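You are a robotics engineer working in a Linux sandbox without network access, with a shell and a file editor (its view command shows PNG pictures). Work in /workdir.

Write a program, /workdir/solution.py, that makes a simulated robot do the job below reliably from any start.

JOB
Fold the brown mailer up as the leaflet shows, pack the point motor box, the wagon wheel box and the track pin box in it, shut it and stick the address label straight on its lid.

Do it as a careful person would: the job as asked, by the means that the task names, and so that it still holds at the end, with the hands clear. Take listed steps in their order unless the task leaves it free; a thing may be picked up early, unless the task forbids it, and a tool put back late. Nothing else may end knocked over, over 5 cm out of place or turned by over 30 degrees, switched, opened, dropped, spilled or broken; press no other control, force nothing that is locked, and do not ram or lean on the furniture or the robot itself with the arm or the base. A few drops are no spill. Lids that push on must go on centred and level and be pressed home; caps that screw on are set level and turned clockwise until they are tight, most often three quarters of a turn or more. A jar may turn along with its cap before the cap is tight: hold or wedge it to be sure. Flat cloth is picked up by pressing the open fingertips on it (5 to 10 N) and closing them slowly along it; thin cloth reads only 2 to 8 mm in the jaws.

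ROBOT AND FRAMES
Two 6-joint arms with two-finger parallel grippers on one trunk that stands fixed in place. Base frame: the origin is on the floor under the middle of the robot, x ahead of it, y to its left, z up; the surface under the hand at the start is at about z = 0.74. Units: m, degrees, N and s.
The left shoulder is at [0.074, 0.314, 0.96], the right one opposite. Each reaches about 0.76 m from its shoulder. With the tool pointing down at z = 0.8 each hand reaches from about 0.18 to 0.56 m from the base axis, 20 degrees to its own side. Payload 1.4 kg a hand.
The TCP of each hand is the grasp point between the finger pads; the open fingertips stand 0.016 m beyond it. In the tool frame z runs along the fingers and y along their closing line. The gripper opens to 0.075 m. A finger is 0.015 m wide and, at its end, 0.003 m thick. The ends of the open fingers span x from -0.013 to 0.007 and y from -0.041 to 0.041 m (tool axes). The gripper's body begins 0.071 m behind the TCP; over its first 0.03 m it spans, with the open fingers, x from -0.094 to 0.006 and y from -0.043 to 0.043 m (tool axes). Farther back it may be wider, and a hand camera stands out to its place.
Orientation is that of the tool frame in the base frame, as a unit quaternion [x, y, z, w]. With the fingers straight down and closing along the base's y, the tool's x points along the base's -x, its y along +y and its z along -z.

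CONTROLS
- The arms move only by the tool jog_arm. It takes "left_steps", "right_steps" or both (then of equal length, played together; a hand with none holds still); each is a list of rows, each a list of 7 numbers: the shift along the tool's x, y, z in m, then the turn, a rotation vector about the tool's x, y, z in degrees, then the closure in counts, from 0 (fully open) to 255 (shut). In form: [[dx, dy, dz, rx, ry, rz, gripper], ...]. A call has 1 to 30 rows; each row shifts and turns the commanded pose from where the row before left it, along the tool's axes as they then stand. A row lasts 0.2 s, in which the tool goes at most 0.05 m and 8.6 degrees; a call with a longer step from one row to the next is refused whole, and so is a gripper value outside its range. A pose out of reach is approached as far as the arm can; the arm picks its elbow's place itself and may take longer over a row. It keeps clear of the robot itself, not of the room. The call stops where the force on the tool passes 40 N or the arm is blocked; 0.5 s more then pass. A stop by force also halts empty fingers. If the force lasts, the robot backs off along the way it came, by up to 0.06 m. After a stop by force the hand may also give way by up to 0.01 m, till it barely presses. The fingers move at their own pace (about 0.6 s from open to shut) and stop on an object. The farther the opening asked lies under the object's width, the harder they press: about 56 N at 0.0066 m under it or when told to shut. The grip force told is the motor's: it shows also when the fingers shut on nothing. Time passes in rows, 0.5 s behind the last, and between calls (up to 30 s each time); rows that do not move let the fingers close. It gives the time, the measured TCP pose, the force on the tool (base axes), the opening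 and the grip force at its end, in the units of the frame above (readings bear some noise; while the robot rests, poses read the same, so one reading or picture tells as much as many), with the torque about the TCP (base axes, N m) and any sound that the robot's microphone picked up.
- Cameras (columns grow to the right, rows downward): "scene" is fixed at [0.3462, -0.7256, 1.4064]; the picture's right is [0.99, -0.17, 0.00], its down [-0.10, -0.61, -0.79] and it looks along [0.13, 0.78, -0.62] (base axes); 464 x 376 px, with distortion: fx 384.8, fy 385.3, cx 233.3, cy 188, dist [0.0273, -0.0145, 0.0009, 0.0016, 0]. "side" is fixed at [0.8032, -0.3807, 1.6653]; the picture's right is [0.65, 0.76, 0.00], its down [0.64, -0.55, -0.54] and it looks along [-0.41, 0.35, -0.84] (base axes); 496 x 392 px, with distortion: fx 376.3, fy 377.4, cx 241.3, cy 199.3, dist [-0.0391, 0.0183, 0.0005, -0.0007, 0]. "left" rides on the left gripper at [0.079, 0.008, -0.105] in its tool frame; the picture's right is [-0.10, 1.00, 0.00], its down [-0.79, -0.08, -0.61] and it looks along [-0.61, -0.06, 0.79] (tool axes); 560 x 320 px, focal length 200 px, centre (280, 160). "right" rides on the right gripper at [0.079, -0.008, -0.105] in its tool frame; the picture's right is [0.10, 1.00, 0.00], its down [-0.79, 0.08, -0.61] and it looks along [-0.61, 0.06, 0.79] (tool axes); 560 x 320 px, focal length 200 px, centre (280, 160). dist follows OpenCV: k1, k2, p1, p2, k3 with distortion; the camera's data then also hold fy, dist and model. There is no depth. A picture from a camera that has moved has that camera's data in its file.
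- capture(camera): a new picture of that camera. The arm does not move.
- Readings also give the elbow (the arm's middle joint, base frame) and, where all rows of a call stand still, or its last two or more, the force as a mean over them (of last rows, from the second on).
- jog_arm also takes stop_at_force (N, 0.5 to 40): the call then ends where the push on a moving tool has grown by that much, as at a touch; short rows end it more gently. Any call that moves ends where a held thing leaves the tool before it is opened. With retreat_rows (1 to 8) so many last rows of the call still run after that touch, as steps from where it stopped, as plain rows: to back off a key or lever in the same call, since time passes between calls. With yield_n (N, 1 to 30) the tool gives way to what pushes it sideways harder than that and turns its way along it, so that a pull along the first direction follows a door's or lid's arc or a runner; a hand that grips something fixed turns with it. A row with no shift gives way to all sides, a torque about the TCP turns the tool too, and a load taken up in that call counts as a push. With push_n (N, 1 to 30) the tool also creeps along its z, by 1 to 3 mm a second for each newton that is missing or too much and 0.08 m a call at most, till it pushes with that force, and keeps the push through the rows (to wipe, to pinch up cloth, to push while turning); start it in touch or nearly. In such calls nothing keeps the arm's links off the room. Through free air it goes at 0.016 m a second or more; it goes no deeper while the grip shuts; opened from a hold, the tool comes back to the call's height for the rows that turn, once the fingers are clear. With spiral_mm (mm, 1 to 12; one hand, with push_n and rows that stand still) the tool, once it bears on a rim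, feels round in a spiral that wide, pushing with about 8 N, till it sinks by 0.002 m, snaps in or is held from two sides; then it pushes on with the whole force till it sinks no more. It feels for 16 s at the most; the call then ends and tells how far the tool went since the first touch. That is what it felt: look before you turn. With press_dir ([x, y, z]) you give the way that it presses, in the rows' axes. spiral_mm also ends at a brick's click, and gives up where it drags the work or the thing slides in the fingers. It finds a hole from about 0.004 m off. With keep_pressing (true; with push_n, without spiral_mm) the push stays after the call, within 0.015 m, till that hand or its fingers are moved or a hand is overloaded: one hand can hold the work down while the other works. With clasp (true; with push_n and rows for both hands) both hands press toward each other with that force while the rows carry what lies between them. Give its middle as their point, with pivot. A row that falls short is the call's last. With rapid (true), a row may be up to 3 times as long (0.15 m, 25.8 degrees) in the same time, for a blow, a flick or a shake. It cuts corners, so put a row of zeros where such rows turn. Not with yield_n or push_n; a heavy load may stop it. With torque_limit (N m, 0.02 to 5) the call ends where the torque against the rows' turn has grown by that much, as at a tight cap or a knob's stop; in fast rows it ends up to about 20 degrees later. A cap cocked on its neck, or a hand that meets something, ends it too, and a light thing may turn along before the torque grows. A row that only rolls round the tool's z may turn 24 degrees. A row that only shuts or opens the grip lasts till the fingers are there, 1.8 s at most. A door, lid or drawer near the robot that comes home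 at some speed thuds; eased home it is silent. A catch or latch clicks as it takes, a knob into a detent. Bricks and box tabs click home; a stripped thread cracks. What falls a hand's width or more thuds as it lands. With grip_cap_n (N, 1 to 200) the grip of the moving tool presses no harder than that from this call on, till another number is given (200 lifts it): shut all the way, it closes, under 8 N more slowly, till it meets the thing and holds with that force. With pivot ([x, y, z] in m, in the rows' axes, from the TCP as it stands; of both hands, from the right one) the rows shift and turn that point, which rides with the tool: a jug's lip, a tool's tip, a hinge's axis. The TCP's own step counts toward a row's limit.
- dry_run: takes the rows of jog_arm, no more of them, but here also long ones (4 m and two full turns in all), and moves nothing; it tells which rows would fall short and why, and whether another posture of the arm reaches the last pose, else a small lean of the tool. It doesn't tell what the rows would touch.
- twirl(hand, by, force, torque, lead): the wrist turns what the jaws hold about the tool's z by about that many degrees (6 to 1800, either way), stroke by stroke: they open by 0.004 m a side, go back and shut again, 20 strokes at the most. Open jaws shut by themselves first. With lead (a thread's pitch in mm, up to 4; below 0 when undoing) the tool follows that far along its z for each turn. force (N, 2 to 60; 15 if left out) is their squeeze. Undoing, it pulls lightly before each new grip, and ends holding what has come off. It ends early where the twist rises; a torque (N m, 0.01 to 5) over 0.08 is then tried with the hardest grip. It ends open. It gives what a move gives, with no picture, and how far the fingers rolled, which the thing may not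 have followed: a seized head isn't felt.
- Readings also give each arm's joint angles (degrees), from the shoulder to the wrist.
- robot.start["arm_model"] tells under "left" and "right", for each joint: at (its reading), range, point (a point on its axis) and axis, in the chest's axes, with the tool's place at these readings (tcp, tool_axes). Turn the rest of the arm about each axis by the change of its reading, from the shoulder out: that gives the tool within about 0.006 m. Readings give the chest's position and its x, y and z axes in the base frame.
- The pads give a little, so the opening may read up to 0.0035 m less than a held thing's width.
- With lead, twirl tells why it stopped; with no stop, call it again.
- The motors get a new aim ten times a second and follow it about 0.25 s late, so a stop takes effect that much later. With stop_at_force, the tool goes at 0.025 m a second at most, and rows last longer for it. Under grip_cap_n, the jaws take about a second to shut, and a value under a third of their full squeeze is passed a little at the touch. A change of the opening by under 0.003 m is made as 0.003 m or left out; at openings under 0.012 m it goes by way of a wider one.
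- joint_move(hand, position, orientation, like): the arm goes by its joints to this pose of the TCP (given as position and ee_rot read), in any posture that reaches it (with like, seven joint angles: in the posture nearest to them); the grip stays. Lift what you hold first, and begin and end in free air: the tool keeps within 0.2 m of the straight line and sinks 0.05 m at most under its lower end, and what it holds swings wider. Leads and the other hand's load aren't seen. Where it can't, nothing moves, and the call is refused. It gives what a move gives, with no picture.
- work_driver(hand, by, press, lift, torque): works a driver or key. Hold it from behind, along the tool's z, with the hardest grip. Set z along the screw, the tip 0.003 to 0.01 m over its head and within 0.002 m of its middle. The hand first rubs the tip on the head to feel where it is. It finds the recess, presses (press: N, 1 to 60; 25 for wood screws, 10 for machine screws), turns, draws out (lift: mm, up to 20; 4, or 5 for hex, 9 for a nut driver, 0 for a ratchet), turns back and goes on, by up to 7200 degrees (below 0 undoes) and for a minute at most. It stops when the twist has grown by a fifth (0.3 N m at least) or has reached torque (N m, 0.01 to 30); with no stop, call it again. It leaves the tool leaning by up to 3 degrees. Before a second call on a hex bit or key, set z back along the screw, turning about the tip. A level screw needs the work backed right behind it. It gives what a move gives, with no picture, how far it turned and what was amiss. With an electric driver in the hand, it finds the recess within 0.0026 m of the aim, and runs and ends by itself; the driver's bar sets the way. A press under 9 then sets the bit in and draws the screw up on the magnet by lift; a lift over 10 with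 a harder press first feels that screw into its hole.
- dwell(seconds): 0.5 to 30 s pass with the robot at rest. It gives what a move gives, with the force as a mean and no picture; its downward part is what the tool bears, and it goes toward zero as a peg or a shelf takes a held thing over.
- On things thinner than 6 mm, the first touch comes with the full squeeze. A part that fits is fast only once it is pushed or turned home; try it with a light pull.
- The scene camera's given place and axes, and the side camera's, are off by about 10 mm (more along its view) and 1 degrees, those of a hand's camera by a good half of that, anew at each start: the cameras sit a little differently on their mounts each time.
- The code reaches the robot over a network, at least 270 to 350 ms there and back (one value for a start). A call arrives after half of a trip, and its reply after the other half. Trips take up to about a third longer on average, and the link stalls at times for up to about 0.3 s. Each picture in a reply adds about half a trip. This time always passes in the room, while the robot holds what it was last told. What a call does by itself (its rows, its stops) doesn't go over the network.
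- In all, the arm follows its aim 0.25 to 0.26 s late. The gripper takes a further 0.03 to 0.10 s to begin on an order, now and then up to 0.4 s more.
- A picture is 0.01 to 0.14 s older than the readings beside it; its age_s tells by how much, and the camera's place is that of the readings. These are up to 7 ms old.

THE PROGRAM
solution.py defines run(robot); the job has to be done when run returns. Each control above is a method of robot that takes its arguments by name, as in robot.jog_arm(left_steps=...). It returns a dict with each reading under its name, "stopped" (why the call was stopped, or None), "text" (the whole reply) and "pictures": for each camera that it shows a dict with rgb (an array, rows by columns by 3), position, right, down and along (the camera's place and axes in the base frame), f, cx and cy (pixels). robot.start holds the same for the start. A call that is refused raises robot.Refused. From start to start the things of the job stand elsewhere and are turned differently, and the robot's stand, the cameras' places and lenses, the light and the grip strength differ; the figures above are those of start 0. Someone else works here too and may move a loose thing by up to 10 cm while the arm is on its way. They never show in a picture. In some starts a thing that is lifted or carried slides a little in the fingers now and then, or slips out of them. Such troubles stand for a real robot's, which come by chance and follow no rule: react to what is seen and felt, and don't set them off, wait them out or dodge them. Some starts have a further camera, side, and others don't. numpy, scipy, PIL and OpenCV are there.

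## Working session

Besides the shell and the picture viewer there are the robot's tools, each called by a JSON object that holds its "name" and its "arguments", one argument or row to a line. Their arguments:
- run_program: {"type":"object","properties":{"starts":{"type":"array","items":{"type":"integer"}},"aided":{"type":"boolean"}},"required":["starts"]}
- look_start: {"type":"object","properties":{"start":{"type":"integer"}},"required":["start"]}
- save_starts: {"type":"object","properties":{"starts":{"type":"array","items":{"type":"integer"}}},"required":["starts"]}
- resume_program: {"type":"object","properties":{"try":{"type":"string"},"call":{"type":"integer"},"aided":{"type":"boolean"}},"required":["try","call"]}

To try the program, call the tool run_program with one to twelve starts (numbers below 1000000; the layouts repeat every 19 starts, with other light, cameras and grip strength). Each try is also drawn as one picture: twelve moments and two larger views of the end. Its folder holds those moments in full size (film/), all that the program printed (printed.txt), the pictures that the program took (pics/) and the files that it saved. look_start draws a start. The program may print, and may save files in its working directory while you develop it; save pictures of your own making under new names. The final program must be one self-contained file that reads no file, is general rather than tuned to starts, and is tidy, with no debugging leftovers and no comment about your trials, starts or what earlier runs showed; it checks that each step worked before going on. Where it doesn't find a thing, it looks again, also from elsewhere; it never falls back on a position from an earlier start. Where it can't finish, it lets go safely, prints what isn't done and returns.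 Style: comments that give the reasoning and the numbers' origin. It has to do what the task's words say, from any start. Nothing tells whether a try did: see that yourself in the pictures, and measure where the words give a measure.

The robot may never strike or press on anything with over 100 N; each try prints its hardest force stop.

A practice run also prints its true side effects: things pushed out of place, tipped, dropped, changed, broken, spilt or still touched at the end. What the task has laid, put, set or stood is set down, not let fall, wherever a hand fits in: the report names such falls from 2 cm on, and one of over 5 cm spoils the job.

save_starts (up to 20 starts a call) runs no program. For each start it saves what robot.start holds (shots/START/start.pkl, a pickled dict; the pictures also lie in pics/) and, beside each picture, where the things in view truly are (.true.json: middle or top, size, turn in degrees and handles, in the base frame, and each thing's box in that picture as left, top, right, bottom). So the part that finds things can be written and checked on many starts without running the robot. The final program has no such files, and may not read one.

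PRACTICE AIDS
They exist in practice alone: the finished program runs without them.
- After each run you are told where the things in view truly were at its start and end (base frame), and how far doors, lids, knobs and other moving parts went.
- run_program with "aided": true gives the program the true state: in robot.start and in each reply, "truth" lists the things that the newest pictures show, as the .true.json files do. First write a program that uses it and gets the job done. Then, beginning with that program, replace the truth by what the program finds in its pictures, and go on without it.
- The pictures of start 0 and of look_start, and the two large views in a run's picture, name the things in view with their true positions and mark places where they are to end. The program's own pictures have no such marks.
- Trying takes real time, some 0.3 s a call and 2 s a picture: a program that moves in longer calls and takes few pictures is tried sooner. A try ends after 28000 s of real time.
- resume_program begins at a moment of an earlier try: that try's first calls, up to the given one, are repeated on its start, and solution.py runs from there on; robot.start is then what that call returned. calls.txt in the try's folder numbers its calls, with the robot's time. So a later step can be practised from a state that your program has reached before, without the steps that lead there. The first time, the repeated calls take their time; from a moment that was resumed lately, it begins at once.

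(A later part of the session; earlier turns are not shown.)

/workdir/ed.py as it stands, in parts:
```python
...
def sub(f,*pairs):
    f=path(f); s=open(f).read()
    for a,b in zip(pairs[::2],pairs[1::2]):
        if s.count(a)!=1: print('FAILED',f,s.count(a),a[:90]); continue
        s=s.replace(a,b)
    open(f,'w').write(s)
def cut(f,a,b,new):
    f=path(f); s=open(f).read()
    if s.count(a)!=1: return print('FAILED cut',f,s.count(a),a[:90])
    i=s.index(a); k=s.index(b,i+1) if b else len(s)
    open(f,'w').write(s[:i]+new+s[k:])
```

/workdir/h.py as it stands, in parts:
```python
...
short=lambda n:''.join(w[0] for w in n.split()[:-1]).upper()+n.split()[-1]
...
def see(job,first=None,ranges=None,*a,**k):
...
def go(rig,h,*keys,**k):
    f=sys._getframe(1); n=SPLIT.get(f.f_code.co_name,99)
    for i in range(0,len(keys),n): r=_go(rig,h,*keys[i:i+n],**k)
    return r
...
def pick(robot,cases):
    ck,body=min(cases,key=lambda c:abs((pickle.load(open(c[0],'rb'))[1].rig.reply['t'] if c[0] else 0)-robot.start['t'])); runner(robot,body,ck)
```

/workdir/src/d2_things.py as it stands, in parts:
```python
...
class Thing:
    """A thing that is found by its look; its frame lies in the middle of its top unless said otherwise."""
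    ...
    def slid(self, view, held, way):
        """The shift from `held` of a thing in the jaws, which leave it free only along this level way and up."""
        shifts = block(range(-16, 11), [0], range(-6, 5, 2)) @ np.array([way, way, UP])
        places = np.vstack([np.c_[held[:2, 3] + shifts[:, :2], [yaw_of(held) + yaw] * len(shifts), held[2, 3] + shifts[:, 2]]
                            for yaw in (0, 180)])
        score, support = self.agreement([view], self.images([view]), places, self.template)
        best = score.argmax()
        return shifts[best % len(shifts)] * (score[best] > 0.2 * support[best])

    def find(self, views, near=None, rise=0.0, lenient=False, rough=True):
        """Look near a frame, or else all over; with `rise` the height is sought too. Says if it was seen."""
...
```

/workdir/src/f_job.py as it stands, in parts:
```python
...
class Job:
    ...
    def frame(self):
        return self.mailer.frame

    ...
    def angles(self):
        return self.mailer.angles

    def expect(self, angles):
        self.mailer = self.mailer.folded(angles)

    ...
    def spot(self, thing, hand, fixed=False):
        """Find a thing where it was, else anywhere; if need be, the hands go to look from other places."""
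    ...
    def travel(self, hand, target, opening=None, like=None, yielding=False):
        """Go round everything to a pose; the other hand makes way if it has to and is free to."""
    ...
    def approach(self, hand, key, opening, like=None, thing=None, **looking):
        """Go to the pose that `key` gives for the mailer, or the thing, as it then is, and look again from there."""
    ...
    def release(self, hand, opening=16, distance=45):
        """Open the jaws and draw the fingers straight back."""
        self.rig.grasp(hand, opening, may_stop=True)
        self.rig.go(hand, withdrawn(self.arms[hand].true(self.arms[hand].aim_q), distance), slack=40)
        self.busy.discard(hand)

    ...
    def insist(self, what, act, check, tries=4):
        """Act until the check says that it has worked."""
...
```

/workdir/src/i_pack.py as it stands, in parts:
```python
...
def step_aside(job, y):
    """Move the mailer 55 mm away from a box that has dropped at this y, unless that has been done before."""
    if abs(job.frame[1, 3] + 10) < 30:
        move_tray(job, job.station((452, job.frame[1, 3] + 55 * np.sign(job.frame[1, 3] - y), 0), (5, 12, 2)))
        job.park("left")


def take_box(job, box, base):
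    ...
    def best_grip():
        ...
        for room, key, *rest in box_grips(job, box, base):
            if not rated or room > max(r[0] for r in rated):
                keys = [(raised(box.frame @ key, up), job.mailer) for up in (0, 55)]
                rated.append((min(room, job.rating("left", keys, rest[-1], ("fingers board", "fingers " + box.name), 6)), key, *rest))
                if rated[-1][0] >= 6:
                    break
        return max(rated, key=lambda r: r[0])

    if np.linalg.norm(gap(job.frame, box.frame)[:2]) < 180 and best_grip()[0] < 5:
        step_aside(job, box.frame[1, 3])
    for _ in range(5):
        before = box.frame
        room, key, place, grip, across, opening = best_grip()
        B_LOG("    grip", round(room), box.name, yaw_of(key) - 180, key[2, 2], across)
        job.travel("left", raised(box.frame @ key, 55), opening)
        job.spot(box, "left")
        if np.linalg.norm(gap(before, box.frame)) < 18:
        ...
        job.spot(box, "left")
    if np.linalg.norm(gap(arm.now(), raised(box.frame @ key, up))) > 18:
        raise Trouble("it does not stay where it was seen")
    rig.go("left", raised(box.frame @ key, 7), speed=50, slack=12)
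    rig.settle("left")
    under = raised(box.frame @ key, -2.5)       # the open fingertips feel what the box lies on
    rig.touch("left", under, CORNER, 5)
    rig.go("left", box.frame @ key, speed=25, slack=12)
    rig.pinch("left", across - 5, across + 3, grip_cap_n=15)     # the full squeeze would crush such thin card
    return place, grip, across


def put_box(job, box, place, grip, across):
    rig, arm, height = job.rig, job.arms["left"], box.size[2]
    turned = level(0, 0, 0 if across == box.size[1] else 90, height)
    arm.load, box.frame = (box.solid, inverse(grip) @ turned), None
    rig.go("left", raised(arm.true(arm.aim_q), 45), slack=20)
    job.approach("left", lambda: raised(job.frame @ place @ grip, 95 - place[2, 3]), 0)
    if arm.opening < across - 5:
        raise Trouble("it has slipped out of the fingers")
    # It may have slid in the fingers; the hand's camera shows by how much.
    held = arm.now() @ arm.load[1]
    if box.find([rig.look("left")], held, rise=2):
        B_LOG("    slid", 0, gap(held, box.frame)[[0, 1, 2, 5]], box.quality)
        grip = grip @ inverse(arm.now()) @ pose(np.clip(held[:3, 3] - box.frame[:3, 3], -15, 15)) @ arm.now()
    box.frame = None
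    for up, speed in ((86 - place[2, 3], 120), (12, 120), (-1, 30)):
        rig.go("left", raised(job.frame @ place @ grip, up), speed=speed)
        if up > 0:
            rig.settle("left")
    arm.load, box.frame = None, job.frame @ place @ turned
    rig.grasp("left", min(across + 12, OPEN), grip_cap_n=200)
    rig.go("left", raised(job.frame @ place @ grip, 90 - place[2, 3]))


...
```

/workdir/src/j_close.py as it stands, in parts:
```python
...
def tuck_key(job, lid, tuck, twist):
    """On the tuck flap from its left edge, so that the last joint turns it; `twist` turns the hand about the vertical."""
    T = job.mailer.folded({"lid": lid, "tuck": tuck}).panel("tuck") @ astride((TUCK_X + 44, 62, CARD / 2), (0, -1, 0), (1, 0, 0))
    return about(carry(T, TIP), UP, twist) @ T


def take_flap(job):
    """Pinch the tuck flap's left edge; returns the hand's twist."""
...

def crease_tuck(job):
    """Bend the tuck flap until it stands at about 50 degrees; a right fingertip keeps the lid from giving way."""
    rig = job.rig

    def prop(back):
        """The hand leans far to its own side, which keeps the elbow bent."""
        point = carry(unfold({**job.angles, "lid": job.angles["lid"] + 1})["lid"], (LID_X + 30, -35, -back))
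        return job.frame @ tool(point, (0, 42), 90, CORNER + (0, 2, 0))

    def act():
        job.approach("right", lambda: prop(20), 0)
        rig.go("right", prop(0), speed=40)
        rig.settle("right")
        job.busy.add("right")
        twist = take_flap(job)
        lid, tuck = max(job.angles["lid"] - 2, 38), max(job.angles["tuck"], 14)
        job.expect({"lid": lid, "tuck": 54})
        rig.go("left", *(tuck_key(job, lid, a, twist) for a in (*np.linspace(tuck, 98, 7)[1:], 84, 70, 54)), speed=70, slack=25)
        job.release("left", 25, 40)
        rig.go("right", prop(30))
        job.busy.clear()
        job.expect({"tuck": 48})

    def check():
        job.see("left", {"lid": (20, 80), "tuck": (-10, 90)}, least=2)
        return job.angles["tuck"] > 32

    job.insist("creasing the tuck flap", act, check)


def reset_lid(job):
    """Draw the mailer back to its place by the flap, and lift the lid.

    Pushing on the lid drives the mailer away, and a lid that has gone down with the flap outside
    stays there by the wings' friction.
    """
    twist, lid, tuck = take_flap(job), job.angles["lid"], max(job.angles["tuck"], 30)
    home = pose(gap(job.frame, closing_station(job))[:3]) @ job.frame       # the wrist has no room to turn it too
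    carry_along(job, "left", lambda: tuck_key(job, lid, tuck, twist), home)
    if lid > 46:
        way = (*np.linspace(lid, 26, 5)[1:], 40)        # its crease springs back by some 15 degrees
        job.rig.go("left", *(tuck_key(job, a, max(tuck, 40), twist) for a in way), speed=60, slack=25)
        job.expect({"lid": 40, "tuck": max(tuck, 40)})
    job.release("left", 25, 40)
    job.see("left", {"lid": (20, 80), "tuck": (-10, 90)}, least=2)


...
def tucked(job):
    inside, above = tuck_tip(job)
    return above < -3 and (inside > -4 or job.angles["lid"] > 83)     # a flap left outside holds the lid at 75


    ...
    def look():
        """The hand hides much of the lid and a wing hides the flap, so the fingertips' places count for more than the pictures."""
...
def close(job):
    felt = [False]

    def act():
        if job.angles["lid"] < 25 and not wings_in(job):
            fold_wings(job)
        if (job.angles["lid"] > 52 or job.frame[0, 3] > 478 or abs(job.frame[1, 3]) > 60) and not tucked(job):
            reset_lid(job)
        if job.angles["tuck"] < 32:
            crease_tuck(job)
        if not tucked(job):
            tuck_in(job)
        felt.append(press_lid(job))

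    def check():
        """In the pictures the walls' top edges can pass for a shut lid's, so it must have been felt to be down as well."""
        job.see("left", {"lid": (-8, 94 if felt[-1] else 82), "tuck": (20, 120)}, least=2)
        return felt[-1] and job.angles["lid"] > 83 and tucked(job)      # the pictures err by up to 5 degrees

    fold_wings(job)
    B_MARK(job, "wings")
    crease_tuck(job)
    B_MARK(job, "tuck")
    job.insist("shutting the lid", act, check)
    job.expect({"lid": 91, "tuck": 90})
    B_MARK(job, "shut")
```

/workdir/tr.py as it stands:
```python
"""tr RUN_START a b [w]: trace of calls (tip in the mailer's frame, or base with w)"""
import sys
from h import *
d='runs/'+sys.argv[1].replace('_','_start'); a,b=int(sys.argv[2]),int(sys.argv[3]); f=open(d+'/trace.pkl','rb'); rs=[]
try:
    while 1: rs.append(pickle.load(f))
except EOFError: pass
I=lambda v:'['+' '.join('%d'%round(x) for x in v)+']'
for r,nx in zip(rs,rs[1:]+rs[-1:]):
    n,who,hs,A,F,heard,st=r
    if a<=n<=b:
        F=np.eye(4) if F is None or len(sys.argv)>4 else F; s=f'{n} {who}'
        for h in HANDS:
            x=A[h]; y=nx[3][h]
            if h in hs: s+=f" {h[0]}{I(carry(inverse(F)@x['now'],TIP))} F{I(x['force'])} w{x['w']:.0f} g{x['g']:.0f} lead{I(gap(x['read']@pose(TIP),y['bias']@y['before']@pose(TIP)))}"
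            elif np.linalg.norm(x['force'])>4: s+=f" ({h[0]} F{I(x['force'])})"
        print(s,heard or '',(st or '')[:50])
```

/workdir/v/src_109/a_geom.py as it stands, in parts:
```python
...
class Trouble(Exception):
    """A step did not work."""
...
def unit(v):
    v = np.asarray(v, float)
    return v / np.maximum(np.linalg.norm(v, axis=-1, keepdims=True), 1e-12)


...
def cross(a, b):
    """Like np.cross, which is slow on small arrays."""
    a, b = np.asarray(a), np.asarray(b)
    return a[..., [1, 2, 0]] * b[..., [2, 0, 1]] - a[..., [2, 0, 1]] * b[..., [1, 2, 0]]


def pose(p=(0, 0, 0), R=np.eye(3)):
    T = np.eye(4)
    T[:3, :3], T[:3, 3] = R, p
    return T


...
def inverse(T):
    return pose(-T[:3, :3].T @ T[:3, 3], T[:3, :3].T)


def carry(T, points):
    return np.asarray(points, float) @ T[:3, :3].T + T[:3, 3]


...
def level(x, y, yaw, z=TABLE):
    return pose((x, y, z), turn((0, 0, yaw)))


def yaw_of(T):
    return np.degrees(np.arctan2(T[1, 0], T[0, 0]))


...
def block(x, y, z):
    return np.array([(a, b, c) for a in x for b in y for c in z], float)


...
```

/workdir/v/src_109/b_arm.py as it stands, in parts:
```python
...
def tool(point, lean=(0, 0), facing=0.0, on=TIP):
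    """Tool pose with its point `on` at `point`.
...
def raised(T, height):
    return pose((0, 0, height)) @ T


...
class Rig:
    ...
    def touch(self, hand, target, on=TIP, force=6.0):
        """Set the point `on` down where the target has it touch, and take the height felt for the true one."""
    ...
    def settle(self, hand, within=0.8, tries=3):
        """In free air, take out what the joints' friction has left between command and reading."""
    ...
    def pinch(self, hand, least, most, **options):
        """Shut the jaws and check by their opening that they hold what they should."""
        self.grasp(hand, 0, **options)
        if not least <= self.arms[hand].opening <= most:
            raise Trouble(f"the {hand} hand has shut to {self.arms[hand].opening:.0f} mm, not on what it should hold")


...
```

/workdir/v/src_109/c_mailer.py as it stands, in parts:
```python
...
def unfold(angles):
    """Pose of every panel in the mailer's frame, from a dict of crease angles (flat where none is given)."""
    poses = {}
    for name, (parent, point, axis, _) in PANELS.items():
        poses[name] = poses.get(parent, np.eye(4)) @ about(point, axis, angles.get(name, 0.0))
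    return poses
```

```bash
cd /workdir && cat t96.py t92.py t86.py t90.py ed.py; cat src/k_label.py src/l_run.py
```

```text
import os; os.environ['OPENBLAS_NUM_THREADS']='1'
from h import *
import multiprocessing as mp, re
_set=View.__setstate__
def f(d):
    out=[]; L=open(d+'/log.txt').read()
    ns=[(int(a),) for a in re.findall(r'\[(\d+)\] approach[^\n]*\n *slid',L)]
    n0=int(re.search(r'CHECK tray (\d+)',L)[1]); n1=int(re.search(r'CHECK pin (\d+)',L)[1]); B={b.name:b for b in other_things()[0]}
    View.__setstate__=lambda v,d:setattr(v,'raw',d); rng=np.random.default_rng(n0); seen={}
    for r in records(d):
        if r[0]=='view' and n0<r[1]<n1 and r[2].raw['name']=='left':
            for name,b in B.items():
                t=r[3].get(name)
                if t and t['n']==r[1] and 835<t['centre'][2]*1000<852 and abs(t['centre'][1])<.1: seen[name]=(r[2],t)
    for name,(v,t) in seen.items():
        raw=v.raw; _set(v,raw); b=B[name]; Ft=level(t['centre'][0]*1000,t['centre'][1]*1000,t['yaw'],t['centre'][2]*1000+b.size[2]/2)
        arm=pickle.load(open(d+'/ck_pin.pkl','rb'))[1].arms['left']; Tl=v.pose@inverse(v.rest@arm.mount())
        way=unit(cross(Tl[:3,1],UP)); y=(Tl[:3,3]-Ft[:3,3])@Tl[:3,1]; off=rng.uniform(-3,10)
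        held=pose(y*Tl[:3,1]+off*way)@Ft
        s=b.slid(v,held,way); out.append((name.split()[1],round(s@way+off,1),round(s[2]),bool(s.any())))
    return d[5:].replace('_start','_'),out
ds=[d for d in sorted(glob.glob('runs/098_start*')+glob.glob('runs/10[89]_start*')+glob.glob('runs/110_start*')) if os.path.exists(d+'/ck_pin.pkl')]
R=mp.Pool(2).map(f,ds,1); A=np.array([o[1:3] for _,out in R for o in out]); print(len(A),A.mean(0),A.std(0))
for d,out in R:
    for o in out:
        if abs(o[1]-A[:,0].mean())>4.5 or not o[3]: print(d,o)
from h import *
vs={r[2].n:(r[2],r[3]) for r in records('runs/110_start115') if r[0]=='view' and r[1]>=726}
n,job,T=pickle.load(open('runs/110_start115/ck_wheel.pkl','rb'))
b=job.boxes[0]; print(b.frame[:3,3],yaw_of(b.frame))
for n in sorted(vs)[:8]:
    v,T=vs[n]; t=T['track pin box']
    ok=b.find([v],b.frame,2); print(n,v.name,ok,round(b.quality,2),b.frame[:3,3],round(yaw_of(b.frame)),'true',np.array(t['centre'])*1000+(0,0,8),t['yaw'])
import os; os.environ['OPENBLAS_NUM_THREADS']='1'
from h import *
import multiprocessing as mp
def f(d):
    s=int(d.split('start')[1].split('/')[0])
    def body(job):
        for a in job.arms.values(): a.trim=np.eye(4)
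        job.busy.clear(); job.park()
        for X,W,lid,tuck in ((505,-3,75,31),(490,-12,42,35),(485,8,58,50)):
            job.mailer=Mailer(level(X,-12,W),job.angles); job.expect({'lid':lid,'tuck':tuck}); lib.reset_lid(job); job.park()
    dry(s,body,d,lim=10)
mp.Pool(2).map(f,sorted(glob.glob(sys.argv[1])),1)
from h import *
d='runs/'+sys.argv[1].replace('_','_start'); a,b=int(sys.argv[2]),int(sys.argv[3])
last=None
for r in records(d):
    if r[0]=='view' and a<=r[1]<=b:
        T=r[3]
        s=' '.join(f"{''.join(w[0] for w in n.split())}={T[n].get('now'):.0f}{'' if T[n]['n']==r[1] else '?'}" for n in T if isinstance(T[n],dict) and T[n].get('now') is not None)
        if s!=last: print(r[1],r[2].name,s)
        last=s
import glob,sys
sys.tracebacklimit=0
def path(f): return f if '/' in f else glob.glob('/workdir/src/'+f+'*')[0]
def sub(f,*pairs):
    f=path(f); s=open(f).read()
    for a,b in zip(pairs[::2],pairs[1::2]):
        if s.count(a)!=1: print('FAILED',f,s.count(a),a[:90]); continue
        s=s.replace(a,b)
    open(f,'w').write(s)
def cut(f,a,b,new):
    f=path(f); s=open(f).read()
    if s.count(a)!=1: return print('FAILED cut',f,s.count(a),a[:90])
    i=s.index(a); k=s.index(b,i+1) if b else len(s)
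    open(f,'w').write(s[:i]+new+s[k:])


# ---------------------------------------------------------------- the label

GRIP_X = -28.0      # where the fingertips take the label, from its middle: half-way along its free end
LABEL_GRIP = 0.05, 2.0      # the label reads about 0.3 mm in the jaws, and empty jaws read 0
PLACE = level(0, -20, 0, TOP)       # where the leaflet has it: upright, a little right of the lid's middle


def label_key(frame, x, z, grip):
    """The right hand with its fingertips at (x, z) of a label's frame, diving steeply and skewed in the jaws' plane."""
    dive, skew, camera = grip
    return frame @ pose((x, 0, z), turn((0, dive, 0)) @ turn((0, 0, skew))) @ astride((0, 0, 0), (1, 0, 0), (0, camera, 0))


def peel_label(job):
    """Pinch the label's free end and draw it up and off; returns the grip."""
    rig, label, arm = job.rig, job.label, job.arms["right"]
    job.spot(label, "right", fixed=True)

    def beside(grip):
        """On the side away from the camera, the fingers neither hide nor shade the label."""
        return label.frame @ pose((0, -45 * grip[2], 0))

    def room(grip):
        return min(job.rating("right", [(label_key(frame, x, z, grip), job.mailer) for x, z in way], opening,
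                              ("fingers label", *FINGERS_ON_CARD), 6, 8)
                   for frame, way, opening in ((beside(grip), ((8, 5),), 0), (label.frame, ((-60, 5), (GRIP_X, 3), (-70, 95)), 20),
                                               (job.frame @ PLACE, ((-15, 60), (GRIP_X, 6), (-70, 20)), 6)))

    grips = [(dive, skew, camera) for skew in (0, 12, -12, 24, -24) for dive in (45, 52, 38) for camera in (-1, 1)]
    grip = max(grips, key=lambda grip: room(grip) - abs(grip[1]) / 8)
    B_LOG("    grip", round(room(grip)) - 9 * (grip != (45, 0, -1)), grip)

    def key(x, z):
        return label_key(label.frame, x, z, grip)

    def feeler(z):
        return label_key(beside(grip), 8, z, grip)

    # One camera judges height poorly, so the fingertips first feel the feeder's top beside the label.
    job.approach("right", lambda: feeler(25), 0, thing=label)
    rig.touch("right", feeler(1.5), force=4)
    rig.go("right", feeler(20), key(-60, 25), (key(-58, 0), 32), slack=12)
    rig.settle("right")
    job.spot(label, "right")
    if np.linalg.norm(gap(arm.now(), key(-58, 0))) > 15:
        raise Trouble("the feeder has been moved")
    rig.go("right", key(-50, 0), key(GRIP_X + 1, 2), speed=40)
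    rig.settle("right")
    # The lower finger lifts the free end, which bends at the feeder's edge and draws the hand into line with it.
    # That takes time: jaws that shut at once squeeze the label out.
    for opening in (20, 16, 12, 8, 4, 0):
        rig.grasp("right", opening, may_stop=True)
    rig.pinch("right", *LABEL_GRIP)
    rig.go("right", key(GRIP_X - 4, 14), key(-46, 36), key(-72, 95), speed=40, slack=20)
    rig.pinch("right", *LABEL_GRIP)
    # It hangs from the fingers with its glue bare, and must touch nothing on its way.
    arm.load = Solid([block((GRIP_X - 10, 25), (-34, 34), (-75, 5))]), inverse(label_key(np.eye(4), GRIP_X, 0, grip))
    return grip


def lay_label(job, grip):
    """The hanging far end touches first; the rest is laid down after it, and held while the fingers slide off the glue."""
    rig = job.rig

    def key(x, z):
        return label_key(job.frame @ PLACE, GRIP_X + x, z, grip)

    # The label hangs some 65 degrees steep from fingers that dive at 45; each degree more brings its end 1 mm nearer.
    lead = grip[0] - 34
    job.approach("right", lambda: key(0, 90), 0)
    job.arms["right"].load = None
    job.busy.add("right")
    rig.go("right", key(lead, 62), speed=40)
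    rig.settle("right")
    rig.go("right", *(key(lead * share, z) for share, z in ((1, 42), (0.65, 30), (0.25, 16), (0, 6))), speed=40)
    job.hold("left", [(x, PLACE[1, 3]) for x in (22, 30)], 8, [key(0, 6), key(-21, 5)], z=TOP)
    rig.grasp("right", 6, may_stop=True)
    rig.go("right", key(-9, 5), key(-21, 5), speed=20)
    rig.go("right", key(-43, 20), speed=40)
    job.busy.clear()
    job.lift("left")


def label_on_lid(job):
    """The label's frame if it is seen on the lid, where it is all that is not brown."""
    stuck = Thing("label", [lambda view: -brown(view)], slab_marks(80, 60, 0, (1, 3, 6)), job.label.solid.pieces, TOP, None, [0])
    views = [job.rig.look(camera) for camera in ("right", *job.rig.fixed)]
    return stuck.frame if stuck.find(views, job.frame @ PLACE) else None


def smooth_label(job):
    """Press it on from the end that sticks to the end that is free; the fingers do not slide, which would ruck it."""
    def key(x, z, pitch):
        return job.frame @ PLACE @ fork((x, 0, z), 0, pitch, 0, CORNER)

    pitch = job.feasible("right", [(p, [(key(x, 12, p), job.mailer) for x in (30, -30)]) for p in (10, 20, 30, 40)], 36)
    job.approach("right", lambda: key(30, 30, pitch), 36)
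    job.rig.go("right", key(30, 6, pitch))
    job.rig.touch("right", key(30, 0, pitch), CORNER, 8)
    for before, x in ((30, 15), (15, 0), (0, -15), (-15, -30)):
        pressed = job.arms["right"].pressing(key(x, 0, pitch), -8 * UP)
        job.rig.go("right", key(before, 16, pitch), key(x, 16, pitch), key(x, 1, pitch), pressed, pressed, speed=50)
    job.lift("right")


def stick_label(job):
    peeled = []

    def act():
        if not peeled:
            peeled.append(peel_label(job))
            lay_label(job, peeled[-1])
        smooth_label(job)

    def check():
        job.park("left")
        job.approach("right", lambda: job.frame @ PLACE @ tool((-10, 0, 60), (20, 0)), OPEN)
        place = label_on_lid(job)
        B_LOG("    label", 0, place is not None and gap(job.frame @ PLACE, place))
        return place is not None

    job.insist("sticking the label on", act, check)
    job.park()
    B_MARK(job, "stuck")


# ---------------------------------------------------------------- the job

STEPS = (("finding the blank", survey), ("folding its ends up", fold_ends), ("rolling its sides in", fold_sides),
         ("packing the boxes", pack), ("shutting the lid", close), ("sticking the label on", stick_label))


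def run(robot):
    job = Job(robot)
    for done, (_, step) in enumerate(STEPS):
        try:
            step(job)
        except Exception as why:    # whatever it is, the hands must still let go
            print(f"Given up ({why}). Not done: {', '.join(name for name, _ in STEPS[done:])}.")
            try:
                job.let_go()
            except (Trouble, robot.Refused) as trouble:
                print(f"The hands could not be taken away: {trouble}")
            return
    print("The mailer is folded, packed, shut and labelled.")
```

```bash
cd /workdir && cp -r src v/src_110 && cat > e1.py <<'EOF'
from ed import *
cut('i_pack','    if np.linalg.norm(gap(job.frame, box.frame)[:2]) < 180 and','    rig.pinch("left", across - 5','''    def pick():
        """A box that is turned half round looks much the same, and is taken the same way."""
        return min((box.frame @ level(0, 0, yaw, 0) @ key for yaw in (0, 180)), key=lambda T: np.linalg.norm(gap(target, T)))

    if np.linalg.norm(gap(job.frame, box.frame)[:2]) < 180 and best_grip()[0] < 5:
        step_aside(job, box.frame[1, 3])
    for _ in range(5):
        room, key, place, grip, across, opening = best_grip()
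        B_LOG("    grip", round(room), box.name, yaw_of(key) - 180, key[2, 2], across)
        target = box.frame @ key
        job.travel("left", raised(target, 55), opening)
        arrived = arm.aim_q
        job.spot(box, "left")
        if arm.aim_q is arrived and np.linalg.norm(gap(target, pick())) < 18:
            break
    else:
        raise Trouble("it does not stay where it was seen")
    before, target, up = box.frame, pick(), 20
    rig.go("left", raised(target, up), slack=12)
    rig.settle("left")
    if not box.find([rig.look("left")], before, rise=2, rough=False) or box.quality < 0.55:     # moved, or only in the hand's shade
        B_LOG("    shade", 0, box.quality)
        box.frame, up = before, 55
        rig.go("left", raised(target, up), slack=12)
        job.spot(box, "left")
    if np.linalg.norm(gap(arm.now(), raised(pick(), up))) > 18:
        raise Trouble("it does not stay where it was seen")
    rig.go("left", raised(pick(), 7), speed=50, slack=12)
    rig.settle("left")
    rig.touch("left", raised(pick(), -2.5), CORNER, 5)      # the open fingertips feel what the box lies on
    rig.go("left", pick(), speed=25, slack=12)
''')
cut('i_pack','    # It may have slid in the fingers;','    for up, speed in','''    # It may have slid in the fingers; the hand's camera shows by how much.
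    slid = box.slid(rig.look("left"), arm.now() @ arm.load[1], unit(cross(arm.now()[:3, 1], UP)))
    B_LOG("    slid", 0, slid)
    grip = grip @ inverse(arm.now()) @ pose(-slid) @ arm.now()
''')
sub('d2_things','''        """The shift from `held` of a thing in the jaws, which leave it free only along this level way and up."""
        shifts = block(range(-16, 11), [0], range(-6, 5, 2)) @ np.array([way, way, UP])
''','''        """The shift from `held` of a thing in the jaws, which leave it free only along this level way and up.

        Jaws that close on it aslant draw it back rather than ahead.
        """
        shifts = block(range(-16, 5), [0], range(-2, 5, 2)) @ np.array([way, way, UP])
''')
cut('j_close','def crease_tuck(job):','def reset_lid(job):','''def crease_tuck(job):
    """Bend the tuck flap until it stands at over 50 degrees; a right fingertip keeps the lid from giving way.

    A crease keeps 0.6 of its bend beyond 12 degrees, and the flap follows the soft wrist some 20 degrees short.
    """
    rig, tops = job.rig, []

    def prop(back):
        """The hand leans far to its own side, which keeps the elbow bent."""
        point = carry(unfold({**job.angles, "lid": job.angles["lid"] + 1})["lid"], (LID_X + 30, -35, -back))
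        return job.frame @ tool(point, (0, 42), 90, CORNER + (0, 2, 0))

    def act():
        job.approach("right", lambda: prop(20), 0)
        rig.go("right", prop(0), speed=40)
        rig.settle("right")
        job.busy.add("right")
        twist = take_flap(job)
        lid, tuck = max(job.angles["lid"] - 2, 38), max(job.angles["tuck"], 14)
        tops.append(min(tops[-1] + 10, 134) if tops else 118)
        job.expect({"lid": lid, "tuck": 62})
        way = (*np.linspace(tuck, tops[-1], 8)[1:], *np.linspace(tops[-1], 62, 5)[1:])
        rig.go("left", *(tuck_key(job, lid, a, twist) for a in way), speed=70, slack=25)
        job.release("left", 25, 40)
        rig.go("right", prop(30))
        job.busy.clear()
        job.expect({"tuck": 54})

    def check():
        job.see("left", {"lid": (20, 80), "tuck": (-10, 90)}, least=2)
        return job.angles["tuck"] > (45 if len(tops) < 2 else 32)

    job.insist("creasing the tuck flap", act, check)


''')
sub('j_close','''        if job.angles["tuck"] < 32:
            crease_tuck(job)
''','''        if job.angles["tuck"] < 45 and not tucked(job):
            crease_tuck(job)
            B_MARK(job, "tuck")
''','''    crease_tuck(job)
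    B_MARK(job, "tuck")
    job.insist("shutting''','''    job.insist("shutting''')
EOF
python3 e1.py; sed -i 's/off=rng.uniform(-3,10)/off=rng.uniform(-1,11)/' t96.py; time python3 t96.py; grep -H 'CHECK wings\|CHECK tuck' runs/110_start*/log.txt | cut -c1-60 | paste - - 
```

```text
126 [-0.3  0.9] [2.6 1.2]
098_77 ('motor', np.float64(1.8), 0, False)
098_89 ('motor', np.float64(-4.8), 2, True)
098_89 ('pin', np.float64(-6.4), 2, True)
108_100 ('wheel', np.float64(-4.9), 2, True)
108_105 ('pin', np.float64(-8.1), 2, True)
108_112 ('motor', np.float64(1.6), 0, False)
108_123 ('motor', np.float64(-6.2), 4, True)
108_96 ('wheel', np.float64(7.2), 0, False)
108_98 ('wheel', np.float64(1.8), 0, False)
109_106 ('pin', np.float64(0.4), 0, False)
109_96 ('wheel', np.float64(-0.9), 0, False)
109_97 ('motor', np.float64(6.0), 0, True)
110_124 ('pin', np.float64(5.4), -2, True)
110_127 ('pin', np.float64(-5.2), 2, True)
runs/110_start116/log.txt:CHECK wings 695 1494s cpu56 [463. 	runs/110_start116/log.txt:CHECK tuck 719 1557s cpu59 [472. -
runs/110_start117/log.txt:CHECK wings 702 1569s cpu57 [455. 	runs/110_start117/log.txt:CHECK tuck 728 1640s cpu59 [460. -
runs/110_start118/log.txt:CHECK wings 683 1450s cpu51 [454. 	runs/110_start118/log.txt:CHECK tuck 705 1500s cpu53 [462. -
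runs/110_start119/log.txt:CHECK wings 792 1727s cpu63 [457. 	runs/110_start119/log.txt:CHECK tuck 814 1775s cpu66 [465. -
runs/110_start120/log.txt:CHECK wings 899 1782s cpu64 [458. 	runs/110_start120/log.txt:CHECK tuck 927 1830s cpu67 [466. -
runs/110_start121/log.txt:CHECK wings 1027 2014s cpu78 [455.	runs/110_start121/log.txt:CHECK tuck 1052 2051s cpu80 [465. 
runs/110_start122/log.txt:CHECK wings 719 1680s cpu61 [458. 	runs/110_start122/log.txt:CHECK tuck 743 1746s cpu63 [468. -
runs/110_start124/log.txt:CHECK wings 683 1541s cpu54 [456. 	runs/110_start124/log.txt:CHECK tuck 708 1613s cpu57 [468. -
runs/110_start125/log.txt:CHECK wings 690 1548s cpu57 [462. 	runs/110_start125/log.txt:CHECK tuck 717 1623s cpu61 [471. -
runs/110_start126/log.txt:CHECK wings 797 1694s cpu63 [457. 	runs/110_start126/log.txt:CHECK tuck 818 1742s cpu65 [469. -
runs/110_start127/log.txt:CHECK wings 775 1716s cpu62 [457. 	runs/110_start127/log.txt:CHECK tuck 800 1768s cpu66 [469. -
real	0m4.417s
user	0m6.909s
sys	0m1.117s
```

```bash
cd /workdir && cat h.py | head -120; cat dr.py
```

```text
"""dev harness for the real program"""
import glob, pickle, time, os, sys, traceback, types, copyreg, json
lib=types.ModuleType('lib'); sys.modules['lib']=lib
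_src=os.path.join(os.getcwd(),'src') if os.path.isdir('src') else '/workdir/src'
for _f in sorted(glob.glob(_src+'/*.py')): exec(compile(open(_f).read(),_f,'exec'),lib.__dict__)
from lib import *
np.set_printoptions(precision=1,suppress=True,linewidth=200)
TN={'front wall':'front','back wall':'back','lid':'lid','tuck flap':'tuck','tuck':'tuck','lid tuck':'tuck'}
for _h in HANDS: TN.update({f'{_h} front ear':f'{_h} front ear',f'{_h} back ear':f'{_h} back ear',f'{_h} outer wall':f'{_h} outer',f'{_h} wall top':f'{_h} top',f'{_h} inner wall':f'{_h} inner',f'{_h} lid wing':f'{_h} wing'})
short=lambda n:''.join(w[0] for w in n.split()[:-1]).upper()+n.split()[-1]
def tight(r,lim=12): return ' '.join(f'{k}={v:.0f}' for k,v in sorted(r.items(),key=lambda x:x[1]) if v<lim).replace('fingers ','f:')
def _vstate(v):
    d={k:x for k,x in v.__dict__.items() if k not in('smooth','even','red','blue','light','dbg')}
    d['rgb']=cv2.imencode('.png',v.rgb)[1]; d['hidden']=cv2.imencode('.png',v.hidden)[1]; return d
def _vset(v,d):
    v.__dict__.update(d); v.rgb=cv2.imdecode(v.rgb,1); v.hidden=cv2.imdecode(v.hidden,0); v.smooth=cv2.GaussianBlur(v.rgb.astype(np.float32),(0,0),0.7); v.balance(v.grey)
View.__getstate__=_vstate; View.__setstate__=_vset
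def _tset(t,d):
    b,*r=other_things(); t.__dict__.update({x.name:x for x in b+r}[d['name']].__dict__); t.__dict__.update(d)
Thing.__getstate__=lambda t:{k:x for k,x in t.__dict__.items() if k not in('looks','likeness','template','rough','solid','region','yaws')}; Thing.__setstate__=_tset
Rig.__getstate__=lambda r:{k:x for k,x in r.__dict__.items() if k not in('robot',)}|{'reply':{k:x for k,x in r.reply.items() if k not in('pictures','truth')}}
class Rec:
    def __init__(s,robot,n=0):
        s.r=robot; s.start=robot.start; s.Refused=robot.Refused; s.f=open('log.txt','w'); s.n=n; s.T={}; s.vf=open('views.pkl','wb'); s.t0=time.time(); s.eat(robot.start)
    def eat(s,r):
        for t in r.get('truth',[]): s.T[t['name'].replace('brown mailer ','')]=dict(t,n=s.n)
    def __getattr__(s,n):
        if n.startswith('__'): raise AttributeError(n)
        def f(**k):
            r=getattr(s.r,n)(**k); s.n+=1
            if n=='capture': s.eat(r)
            if r.get('stopped'): s.p('   STOP',s.n,r['stopped'][:110])
            for key in r:
                if 'sound' in key or 'hear' in key or 'reach' in key: s.p('   NOTE',s.n,key[:30],str(r[key])[:80]); open('notes.txt','a').write(r['text']+'\n')
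            return r
        return f
    def p(s,*a): print(*[round(float(x),1) if isinstance(x,(float,np.floating)) else x for x in a],file=s.f,flush=True)
    def true_angles(s,since=-1): return {TN[n]:t['now'] for n,t in s.T.items() if 'now' in t and t['n']>since and n in TN}
    def true_frame(s,n='brown mailer',a=90):
        m=s.T.get(n); return m and level(m['centre'][0]*1000,m['centre'][1]*1000,m['yaw']+a,TABLE if n=='brown mailer' else m['centre'][2]*1000)
B=None
def log(*a): B.p(*a) if B else print(*a)
lib.log=log; lib.B_LOG=lambda *a: (B or 'grip' in a[0]) and a[1]<(10 if B else 6) and log(*a)
_look=Rig.look
def look(rig,c):
    v=_look(rig,c); v.grey=rig.greys[c]
    if B: v.n=B.n; pickle.dump(('view',B.n,v,B.T),B.vf); B.vf.flush()
    return v
Rig.look=look
_see=Job.see
def see(job,first=None,ranges=None,*a,**k):
    creases=ranges or {}
    if not B: return _see(job,first,creases,*a,**k)
    n=B.n; pickle.dump(('see',n,job.mailer,(first,creases,a,k)),B.vf); who=sys._getframe(1).f_code.co_name; F0=job.frame
    try: f=_see(job,first,creases,*a,**k)
    except Trouble: log(f'[{B.n}] {who} LOST',{short(c):round(x) for c,x in B.true_angles(n).items() if abs(x-job.angles[c])>5}); raise
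    A=B.true_angles(n); F=B.true_frame(); d=gap(F0,job.frame)[[0,1,5]]
    out=' '.join(f"{short(c)}={job.angles[c]:.0f}"+(f"/{A[c]:.0f}" if c in A else '') for c in CREASES if c in creases or c in A and abs(A[c]-job.angles[c])>5)
    if who in('approach','drive') and not creases and not out and abs(d).max()<(5 if who=='approach' else 12) and f.share>.65 and B.T['brown mailer']['tilt']<2: return f
    log(f'[{B.n}] {who} {B.n-n}v {f.share:.2f}/{f.met}','moved%s'%d if abs(d).max()>2.5 else '','e%s'%gap(F,job.frame)[[0,1,5]].round() if F is not None else '',('TILT%s'%B.T['brown mailer']['tilt'] if F is not None and B.T['brown mailer']['tilt']>1 else ''),out)
    return f
Job.see=see
def check(job,tag):
    pickle.dump((B.n,job,B.T),open(f'ck_{tag}.pkl','wb')); log('CHECK',tag,B.n,f'{time.time()-B.t0:.0f}s cpu{time.process_time():.0f}',job.frame[:2,3].round(),round(yaw_of(job.frame)))
lib.B_MARK=lambda job,tag:check(job,tag) if B else MARKS.append(f"{tag}({job.frame[0,3]:.0f},{job.frame[1,3]:.0f},{yaw_of(job.frame):.0f})")
MARKS=[]
def runner(robot,body,ck=None):
    global B,JOB
    B=Rec(robot)
    if ck: B.n,job,B.T=pickle.load(open(ck,'rb')); job.rig.robot=B; job.__dict__.update({'tipped':False,**job.__dict__}); job.rig.__dict__.setdefault('clicks',0); [a.__dict__.setdefault('bias',np.eye(4)) for a in job.arms.values()]; job.expect({})
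    else: job=Job(B)
    JOB=job
    try:
        for tag in body(job) or (): check(job,tag)
    except Exception: log(traceback.format_exc()[-700:])
    finally: job.__dict__.pop('see',0); pickle.dump((B.n,job,B.T),open('ck_last.pkl','wb'))
def records(d):
    f=open(d+'/views.pkl','rb')
    while True:
        try: yield pickle.load(f)
        except EOFError: return
def bright(v,k=1): return cv2.resize((255*(v.rgb/255.)**0.75).astype(np.uint8),None,fx=k,fy=k,interpolation=cv2.INTER_CUBIC)
def sheet(ims,cols=2,path='/workdir/v/a.png'):
    H,W=max(i.shape[0] for i in ims),max(i.shape[1] for i in ims); ims=[np.pad(i,((0,H-i.shape[0]),(0,W-i.shape[1]),(0,0))) for i in ims]
    while len(ims)%cols: ims.append(0*ims[0])
    cv2.imwrite(path,np.vstack([np.hstack(ims[i:i+cols]) for i in range(0,len(ims),cols)])[...,::-1])
def dbg(v,k=1):
    im=bright(v,k)
    if hasattr(v,'dbg'):
      for t,o,ok,uv,n in zip(*v.dbg): cv2.circle(im,tuple(int(c) for c in (uv+n*o*ok+.5)*k),1 if k>1 else 0,[(0,255,255),(0,255,0),(255,0,255)][t] if ok and abs(o)<1 else (255,0,0),-1)
    return im[::-1,::-1] if v.hand else im
def tframe(T,n='brown mailer',a=90):
    m=T[n]; return level(m['centre'][0]*1000,m['centre'][1]*1000,m['yaw']+a,TABLE if n=='brown mailer' else m['centre'][2]*1000)
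lib.print=lambda *a: log('  !!',*a)
SPY=set()
_play=Rig.play
def play(rig,paths,*a,**k):
    f=sys._getframe(1); g=f; who=[]
    while g and len(who)<2:
        if not g.f_code.co_filename.endswith('/h.py') and g.f_code.co_name not in('go','play'): who.append(g.f_code.co_qualname.split('.<')[0].split('.')[-1]+':%d'%g.f_lineno)
        g=g.f_back
    if B: B.who=(' '.join(who),list(paths),rig)
    r=_play(rig,paths,*a,**k)
    for h in paths:
        d=gap(rig.arms[h].command,rig.arms[h].read)
        if B and f.f_code.co_name=='travel' and np.linalg.norm(d[:3])>11: log('   LAG',B.n,h,d.round(),rig.arms[h].force.round(),rig.arms[h].q.round())
    while f.f_code.co_filename.endswith(('b_arm.py','h.py')):
        if f.f_code.co_name in('settle','bear'): return r
        f=f.f_back
    if B and f.f_code.co_qualname.split('.<')[0] in SPY:
        h=next(iter(paths)); arm=rig.arms[h]; n=B.n; rig.look(h); A=B.true_angles(n); ch={c:x for c,x in A.items() if abs(x-LAST.get(c,0))>1.5}; LAST.update(ch)
        log(f'     {n} L{f.f_lineno} {h[0]}',carry(inverse(JOB.frame)@arm.now(),TIP).round(),arm.force.round(),f'w{arm.opening:.0f} g{arm.squeeze:.0f}',' '.join(f'{short(c)}={x:.0f}' for c,x in ch.items()),slid())
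    return r
LAST={}; Rig.play=play
_note=Rig.note
def note(rig,reply):
    r=_note(rig,reply)
    if B and hasattr(B,'who'):
        a={h:dict(now=x.now(),read=x.read,q=x.q,force=x.force,w=x.opening,g=x.squeeze,before=x.command,bias=x.bias,trim=x.trim) for h,x in rig.arms.items()}
        with open('trace.pkl','ab') as f: pickle.dump((B.n,B.who[0],B.who[1],a,JOB.mailer and JOB.frame,reply.get('heard'),reply['stopped']),f)
import os; os.environ['OPENBLAS_NUM_THREADS']='1'
from h import *
import multiprocessing as mp
ENDS={'front':89,'back':37,**{f'{h} {e} ear':90 for h in HANDS for e in('front','back')}}
TRAY={**ENDS,'back':90,**side_angles('left',90,180),**side_angles('right',90,180)}
def f(s):
    def body(job):
        first=sys.argv[1].split(',')[0]
        if first!='fold_ends':
            job.expect(ENDS if first=='fold_sides' else TRAY); job.mailer=Mailer(side_station(job,'left',-10) if first=='fold_sides' else job.station((360,0,0),(12,45,7)),job.angles)
            if first in('close','stick_label'):
                for b in job.boxes: b.frame=None
            if first=='stick_label': job.expect({'lid':90,'tuck':90,'left wing':90,'right wing':90}); job.mailer=Mailer(closing_station(job),job.angles)
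        for n in sys.argv[1].split(','): getattr(lib,n)(job)
    dry(s,body)
if __name__=='__main__': mp.Pool(2).map(f,[int(x) for x in sys.argv[2:]] or range(19),1)
```

```bash
cd /workdir && sed -n 120,200p h.py; (time python3 dr.py pack,close 0 3 5 8 11 14) 2>&1 | tail -50
```

```text
        with open('trace.pkl','ab') as f: pickle.dump((B.n,B.who[0],B.who[1],a,JOB.mailer and JOB.frame,reply.get('heard'),reply['stopped']),f)
    return r
Rig.note=note
def slid():
    F=B.true_frame(); d=gap(LAST.setdefault('F',F),F)[[0,1,5]]; t=B.T['brown mailer']['tilt']
    if abs(d).max()>1.5: LAST['F']=F; return f'slid{d.round()}'+(f' tilt{t}' if t>1 else '')
    return f'tilt{t}' if t>1 else ''
SPLIT={}
_go=Rig.go
def go(rig,h,*keys,**k):
    f=sys._getframe(1); n=SPLIT.get(f.f_code.co_name,99)
    for i in range(0,len(keys),n): r=_go(rig,h,*keys[i:i+n],**k)
    return r
Rig.go=go
_touch=Rig.touch
def touch(rig,h,*a,**k):
    e=_touch(rig,h,*a,**k)
    if abs(e)>5: log('   touch',h,e,rig.arms[h].force.round())
    return e
Rig.touch=touch
class DryRobot:
    class Refused(Exception): pass
def dry(s,body,d=None,lim=6):
    """kinematic dry run from a calibrated job"""
    job=pickle.load(open(d,'rb'))[1] if d else layout(s); rig=job.rig; rig.robot=DryRobot; rig.robot.start=pickle.load(open(f'/workdir/shots/{s%19}/start.pkl','rb')); worst={}
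    def fake(paths,*a,**k):
        f=sys._getframe(1)
        while f.f_code.co_filename.endswith(('b_arm.py','/h.py')): f=f.f_back
        for i in range(max(map(len,paths.values()))):
            for h,p in paths.items():
                a=rig.arms[h]; a.q,a.grip=p[min(i,len(p)-1)]; a.aim_q=a.q; a.opening=a.opening if a.load else a.grip; a.command=a.read=a.chain(a.q)[0]; a.force=np.zeros(3); a.squeeze=9
            if i%2==0:
              for h in paths:
                for n,v in job.room(h,rig.arms[h].q,rig.arms[h].grip).items():
                    if n!='fingers table' and n not in FINGERS_ON_CARD and v<lim and not(f.f_code.co_name in('take_box','put_box','peel_label') and n.startswith('fingers')) and not(f.f_code.co_name in('roll_side','seat_wall') and n.split()[-1] in('inner','top','outer')) and not(n in PANELS and h in job.busy and f.f_code.co_qualname.split('.')[0] in('raise_back','slide')): key=f.f_code.co_qualname.split('.<')[0]+':'+h[0]+':'+n; worst[key]=min(v,worst.get(key,99))
    def fsee(first=None,ranges=None,**k):
        creases=ranges or {}
        if sys._getframe(1).f_code.co_name=='drive': L=sys._getframe(1).f_locals; job.mailer=Mailer(between(job.frame,L['target'](),.3*L['share']/(1-.7*L['share'])),job.angles)
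        if sys._getframe(1).f_code.co_name=='nip': job.expect({c:8 for c in creases})
        if 'left front ear' in creases and 'right front ear' in creases and job.angles['front']>80: job.expect({'left front ear':-30,'right front ear':-30})
    rig.play=fake; rig.wait=rig.bear=lambda *a,**k:setattr(rig,"clicks",rig.clicks+2); rig.touch=lambda h,T,*a,**k:rig.go(h,T); rig.pinch=lambda h,a,b,**k:rig.grasp(h,a+5 if a>20 else 0); job.see=fsee; job.spot=lambda *a,**k:None; lib.on_feeder=lambda j:sys._getframe(1).f_code.co_name=='act'; lib.label_on_lid=lambda j:j.frame; lib.seen_inside=lambda *a:True; rig.look=lambda c:None; Thing.find=lambda *a,**k:False; out=MARKS; out.clear()
    try: body(job)
    except Exception as e: out.append(' '.join(traceback.format_exc().split())[-200:] if not isinstance(e,Defeat) else 'DEFEAT '+str(e))
    print(s,' '.join(out),'|',tight(worst,lim),flush=True); return job
def layout(s):
    import lay2; return lay2.make(s)

def pick(robot,cases):
    ck,body=min(cases,key=lambda c:abs((pickle.load(open(c[0],'rb'))[1].rig.reply['t'] if c[0] else 0)-robot.start['t'])); runner(robot,body,ck)
0 e_box(job, box, base) ~~~~~~~~^^^^^^^^^^^^^^^^ File "/workdir/src/i_pack.py", line 73, in take_box B_LOG(" shade", 0, box.quality) ^^^^^^^^^^^ AttributeError: 'Thing' object has no attribute 'quality' | 
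3 e_box(job, box, base) ~~~~~~~~^^^^^^^^^^^^^^^^ File "/workdir/src/i_pack.py", line 73, in take_box B_LOG(" shade", 0, box.quality) ^^^^^^^^^^^ AttributeError: 'Thing' object has no attribute 'quality' | 
5 e_box(job, box, base) ~~~~~~~~^^^^^^^^^^^^^^^^ File "/workdir/src/i_pack.py", line 73, in take_box B_LOG(" shade", 0, box.quality) ^^^^^^^^^^^ AttributeError: 'Thing' object has no attribute 'quality' | 
8 e_box(job, box, base) ~~~~~~~~^^^^^^^^^^^^^^^^ File "/workdir/src/i_pack.py", line 73, in take_box B_LOG(" shade", 0, box.quality) ^^^^^^^^^^^ AttributeError: 'Thing' object has no attribute 'quality' | 
11 e_box(job, box, base) ~~~~~~~~^^^^^^^^^^^^^^^^ File "/workdir/src/i_pack.py", line 73, in take_box B_LOG(" shade", 0, box.quality) ^^^^^^^^^^^ AttributeError: 'Thing' object has no attribute 'quality' | 
14 e_box(job, box, base) ~~~~~~~~^^^^^^^^^^^^^^^^ File "/workdir/src/i_pack.py", line 73, in take_box B_LOG(" shade", 0, box.quality) ^^^^^^^^^^^ AttributeError: 'Thing' object has no attribute 'quality' | 

real	0m5.667s
user	0m10.495s
sys	0m0.113s
```

```bash
cd /workdir && python3 - <<'EOF'
from ed import *
sub('./h.py',"Thing.find=lambda *a,**k:False;","Thing.find=lambda t,*a,**k:not setattr(t,'quality',1); Thing.slid=lambda *a:np.zeros(3);")
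EOF
(time python3 dr.py pack,close 0 3 5 8 11 14) 2>&1 | tail -50
```

```text
0 motor(452,-10,0) wheel(452,-10,0) pin(452,-10,0) wings(452,-10,0) tuck(452,-10,0) shut(452,-10,0) | tuck_in:r:right wing=3 crease_tuck:r:lid=4 tuck_in:r:lid=4 crease_tuck:r:tuck=5 crease_tuck:r:right wing=5 fold_wings:r:tuck=5 fold_wings:l:tuck=5
3 motor(452,-10,0) wheel(452,-10,0) pin(452,-10,0) wings(452,-10,0) tuck(452,-10,0) shut(452,-10,0) | tuck_in:r:right wing=3 crease_tuck:r:lid=4 tuck_in:r:lid=4 crease_tuck:r:tuck=5 crease_tuck:r:right wing=5 fold_wings:r:tuck=5 fold_wings:l:tuck=5
5 motor(452,-10,0) wheel(452,-10,0) pin(452,-10,0) wings(452,-10,0) tuck(452,-10,0) shut(452,-10,0) | tuck_in:r:right wing=3 crease_tuck:r:lid=4 tuck_in:r:lid=4 crease_tuck:r:tuck=5 crease_tuck:r:right wing=5 fold_wings:r:tuck=5 fold_wings:l:tuck=5
8 motor(452,-10,0) wheel(452,-10,0) pin(452,-10,0) wings(452,-10,0) tuck(452,-10,0) shut(452,-10,0) | tuck_in:r:right wing=3 crease_tuck:r:lid=4 tuck_in:r:lid=4 crease_tuck:r:tuck=5 crease_tuck:r:right wing=5 fold_wings:r:tuck=5 fold_wings:l:tuck=5
14 motor(452,-10,0) wheel(452,-10,0) pin(452,-10,0) wings(452,-10,0) tuck(452,-10,0) shut(452,-10,0) | tuck_in:r:right wing=3 crease_tuck:r:lid=4 tuck_in:r:lid=4 crease_tuck:r:tuck=5 crease_tuck:r:right wing=5 fold_wings:r:tuck=5 fold_wings:l:tuck=5
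11 motor(452,-10,0) wheel(452,-10,0) pin(452,-10,0) wings(452,-10,0) tuck(452,-10,0) shut(452,-10,0) | tuck_in:r:right wing=3 crease_tuck:r:lid=4 tuck_in:r:lid=4 crease_tuck:r:tuck=5 crease_tuck:r:right wing=5 fold_wings:r:tuck=5 fold_wings:l:tuck=5

real	0m25.029s
user	0m48.803s
sys	0m0.108s
```

```bash
cd /workdir && ./lg 110_116 shut last 40 170; echo; ./lg 110_127 shut last 40 170; echo; ./lg 110_120 shut last 40 170; python3 tr.py 110_116 815 836 170
```

```text
CHECK shut 825 1826s cpu78 [468 -12] -16
 grip 6 (45, 0, -1)
 STOP 834 stopped in row 7 (right hand): the force on the tool passed its limit at 40 N (the readings are from after the
 !! sticking the label on: the right hand has shut to 5 mm, not on what it should hold
 label 0 False
 grip 6 (45, 0, -1)
 STOP 874 stopped in row 7 (right hand): the force on the tool passed its limit at 40 N (the readings are from after the
 label 0 [-4.1 0.2 0 0 -0 1.7]
CHECK stuck 937 2004s cpu84 [465 -14] -16

CHECK shut 888 1954s cpu86 [462 -10] -6
 grip 6 (45, 0, -1)
 STOP 908 stopped in row 1 (right hand): the held thing left the tool; the commanded pose is now the measured one
 STOP 910 stopped in row 1 (right hand): the force on the tool passed its limit at 40 N (the readings are from after the
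 label 0 [1.5 -0.9 0 0 0 0.9]
CHECK stuck 962 2070s cpu89 [461 -10] -6

CHECK shut 986 1941s cpu78 [470 -10] -8
 grip -15 (38, 24, 1)
 STOP 1005 stopped in row 1 (right hand): the held thing left the tool; the commanded pose is now the measured one
[1013] approach 1v 0.82/168 e[-0 -3 -0]
[1022] approach 1v 0.81/110 moved[-0.7 3.8 -0.2] e[-1 0 -0]
 !! sticking the label on: the right hand cannot reach [417 -21 821], by 6 mm
[1037] approach 1v 0.90/160 moved[2.7 -1.7 -0.4] e[2 -1 -1]
 label 0 [1.1 0 0 0 -0 -0.9]
CHECK stuck 1045 2047s cpu82 [471 -10] -9
815 settle:386 approach:176 l[432 -2 849] F[-1 0 0] w0 g40 lead[-2 -3 -5 0 0 0]  
816 settle:386 approach:176 l[433 -4 850] F[-2 0 1] w0 g40 lead[-3 -1 -5 0 1 0]  
817 press_lid:244 close:269 l[431 -3 818] F[0 0 2] w0 g41 lead[-2 -2 -7 0 0 0]  
818 bear:350 press_lid:245 l[431 -4 815] F[0 1 3] w0 g41 lead[-2 -2 -7 0 0 0]  
819 bear:350 press_lid:245 l[432 -3 813] F[0 2 3] w0 g40 lead[-2 -2 -7 0 0 0]  
820 bear:350 press_lid:245 l[431 -3 812] F[0 2 10] w0 g41 lead[-2 -2 -8 0 0 0]  
821 lift:246 press_lid:248 l[431 -5 834] F[1 0 0] w0 g41 lead[-2 -1 -1 0 0 0]  
828 travel:133 approach:168 r[455 -359 843] F[0 1 0] w0 g42 lead[1 0 -3 0 0 0]  
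830 approach:175 peel_label:42 r[454 -361 842] F[-1 0 0] w0 g42 lead[0 1 -2 0 0 0]  
831 settle:386 approach:176 r[453 -360 839] F[0 0 1] w0 g42 lead[1 1 -1 0 0 0]  
832 settle:386 approach:176 r[453 -360 839] F[0 0 1] w0 g42 lead[2 1 0 0 0 0]  
833 settle:386 approach:176 r[453 -360 839] F[-1 0 0] w0 g42 lead[2 1 1 0 0 0]  
834 touch:356 peel_label:43 r[450 -359 816] F[0 1 1] w0 g0 lead[0 0 0 0 0 0]  stopped in row 7 (right hand): the force on the to
835 bear:350 touch:357 r[450 -359 816] F[0 1 1] w0 g0 lead[0 0 -1 0 0 0]  
836 bear:350 touch:357 r[451 -359 816] F[-2 1 3] w0 g0 lead[-1 0 -2 0 0 0]  
```

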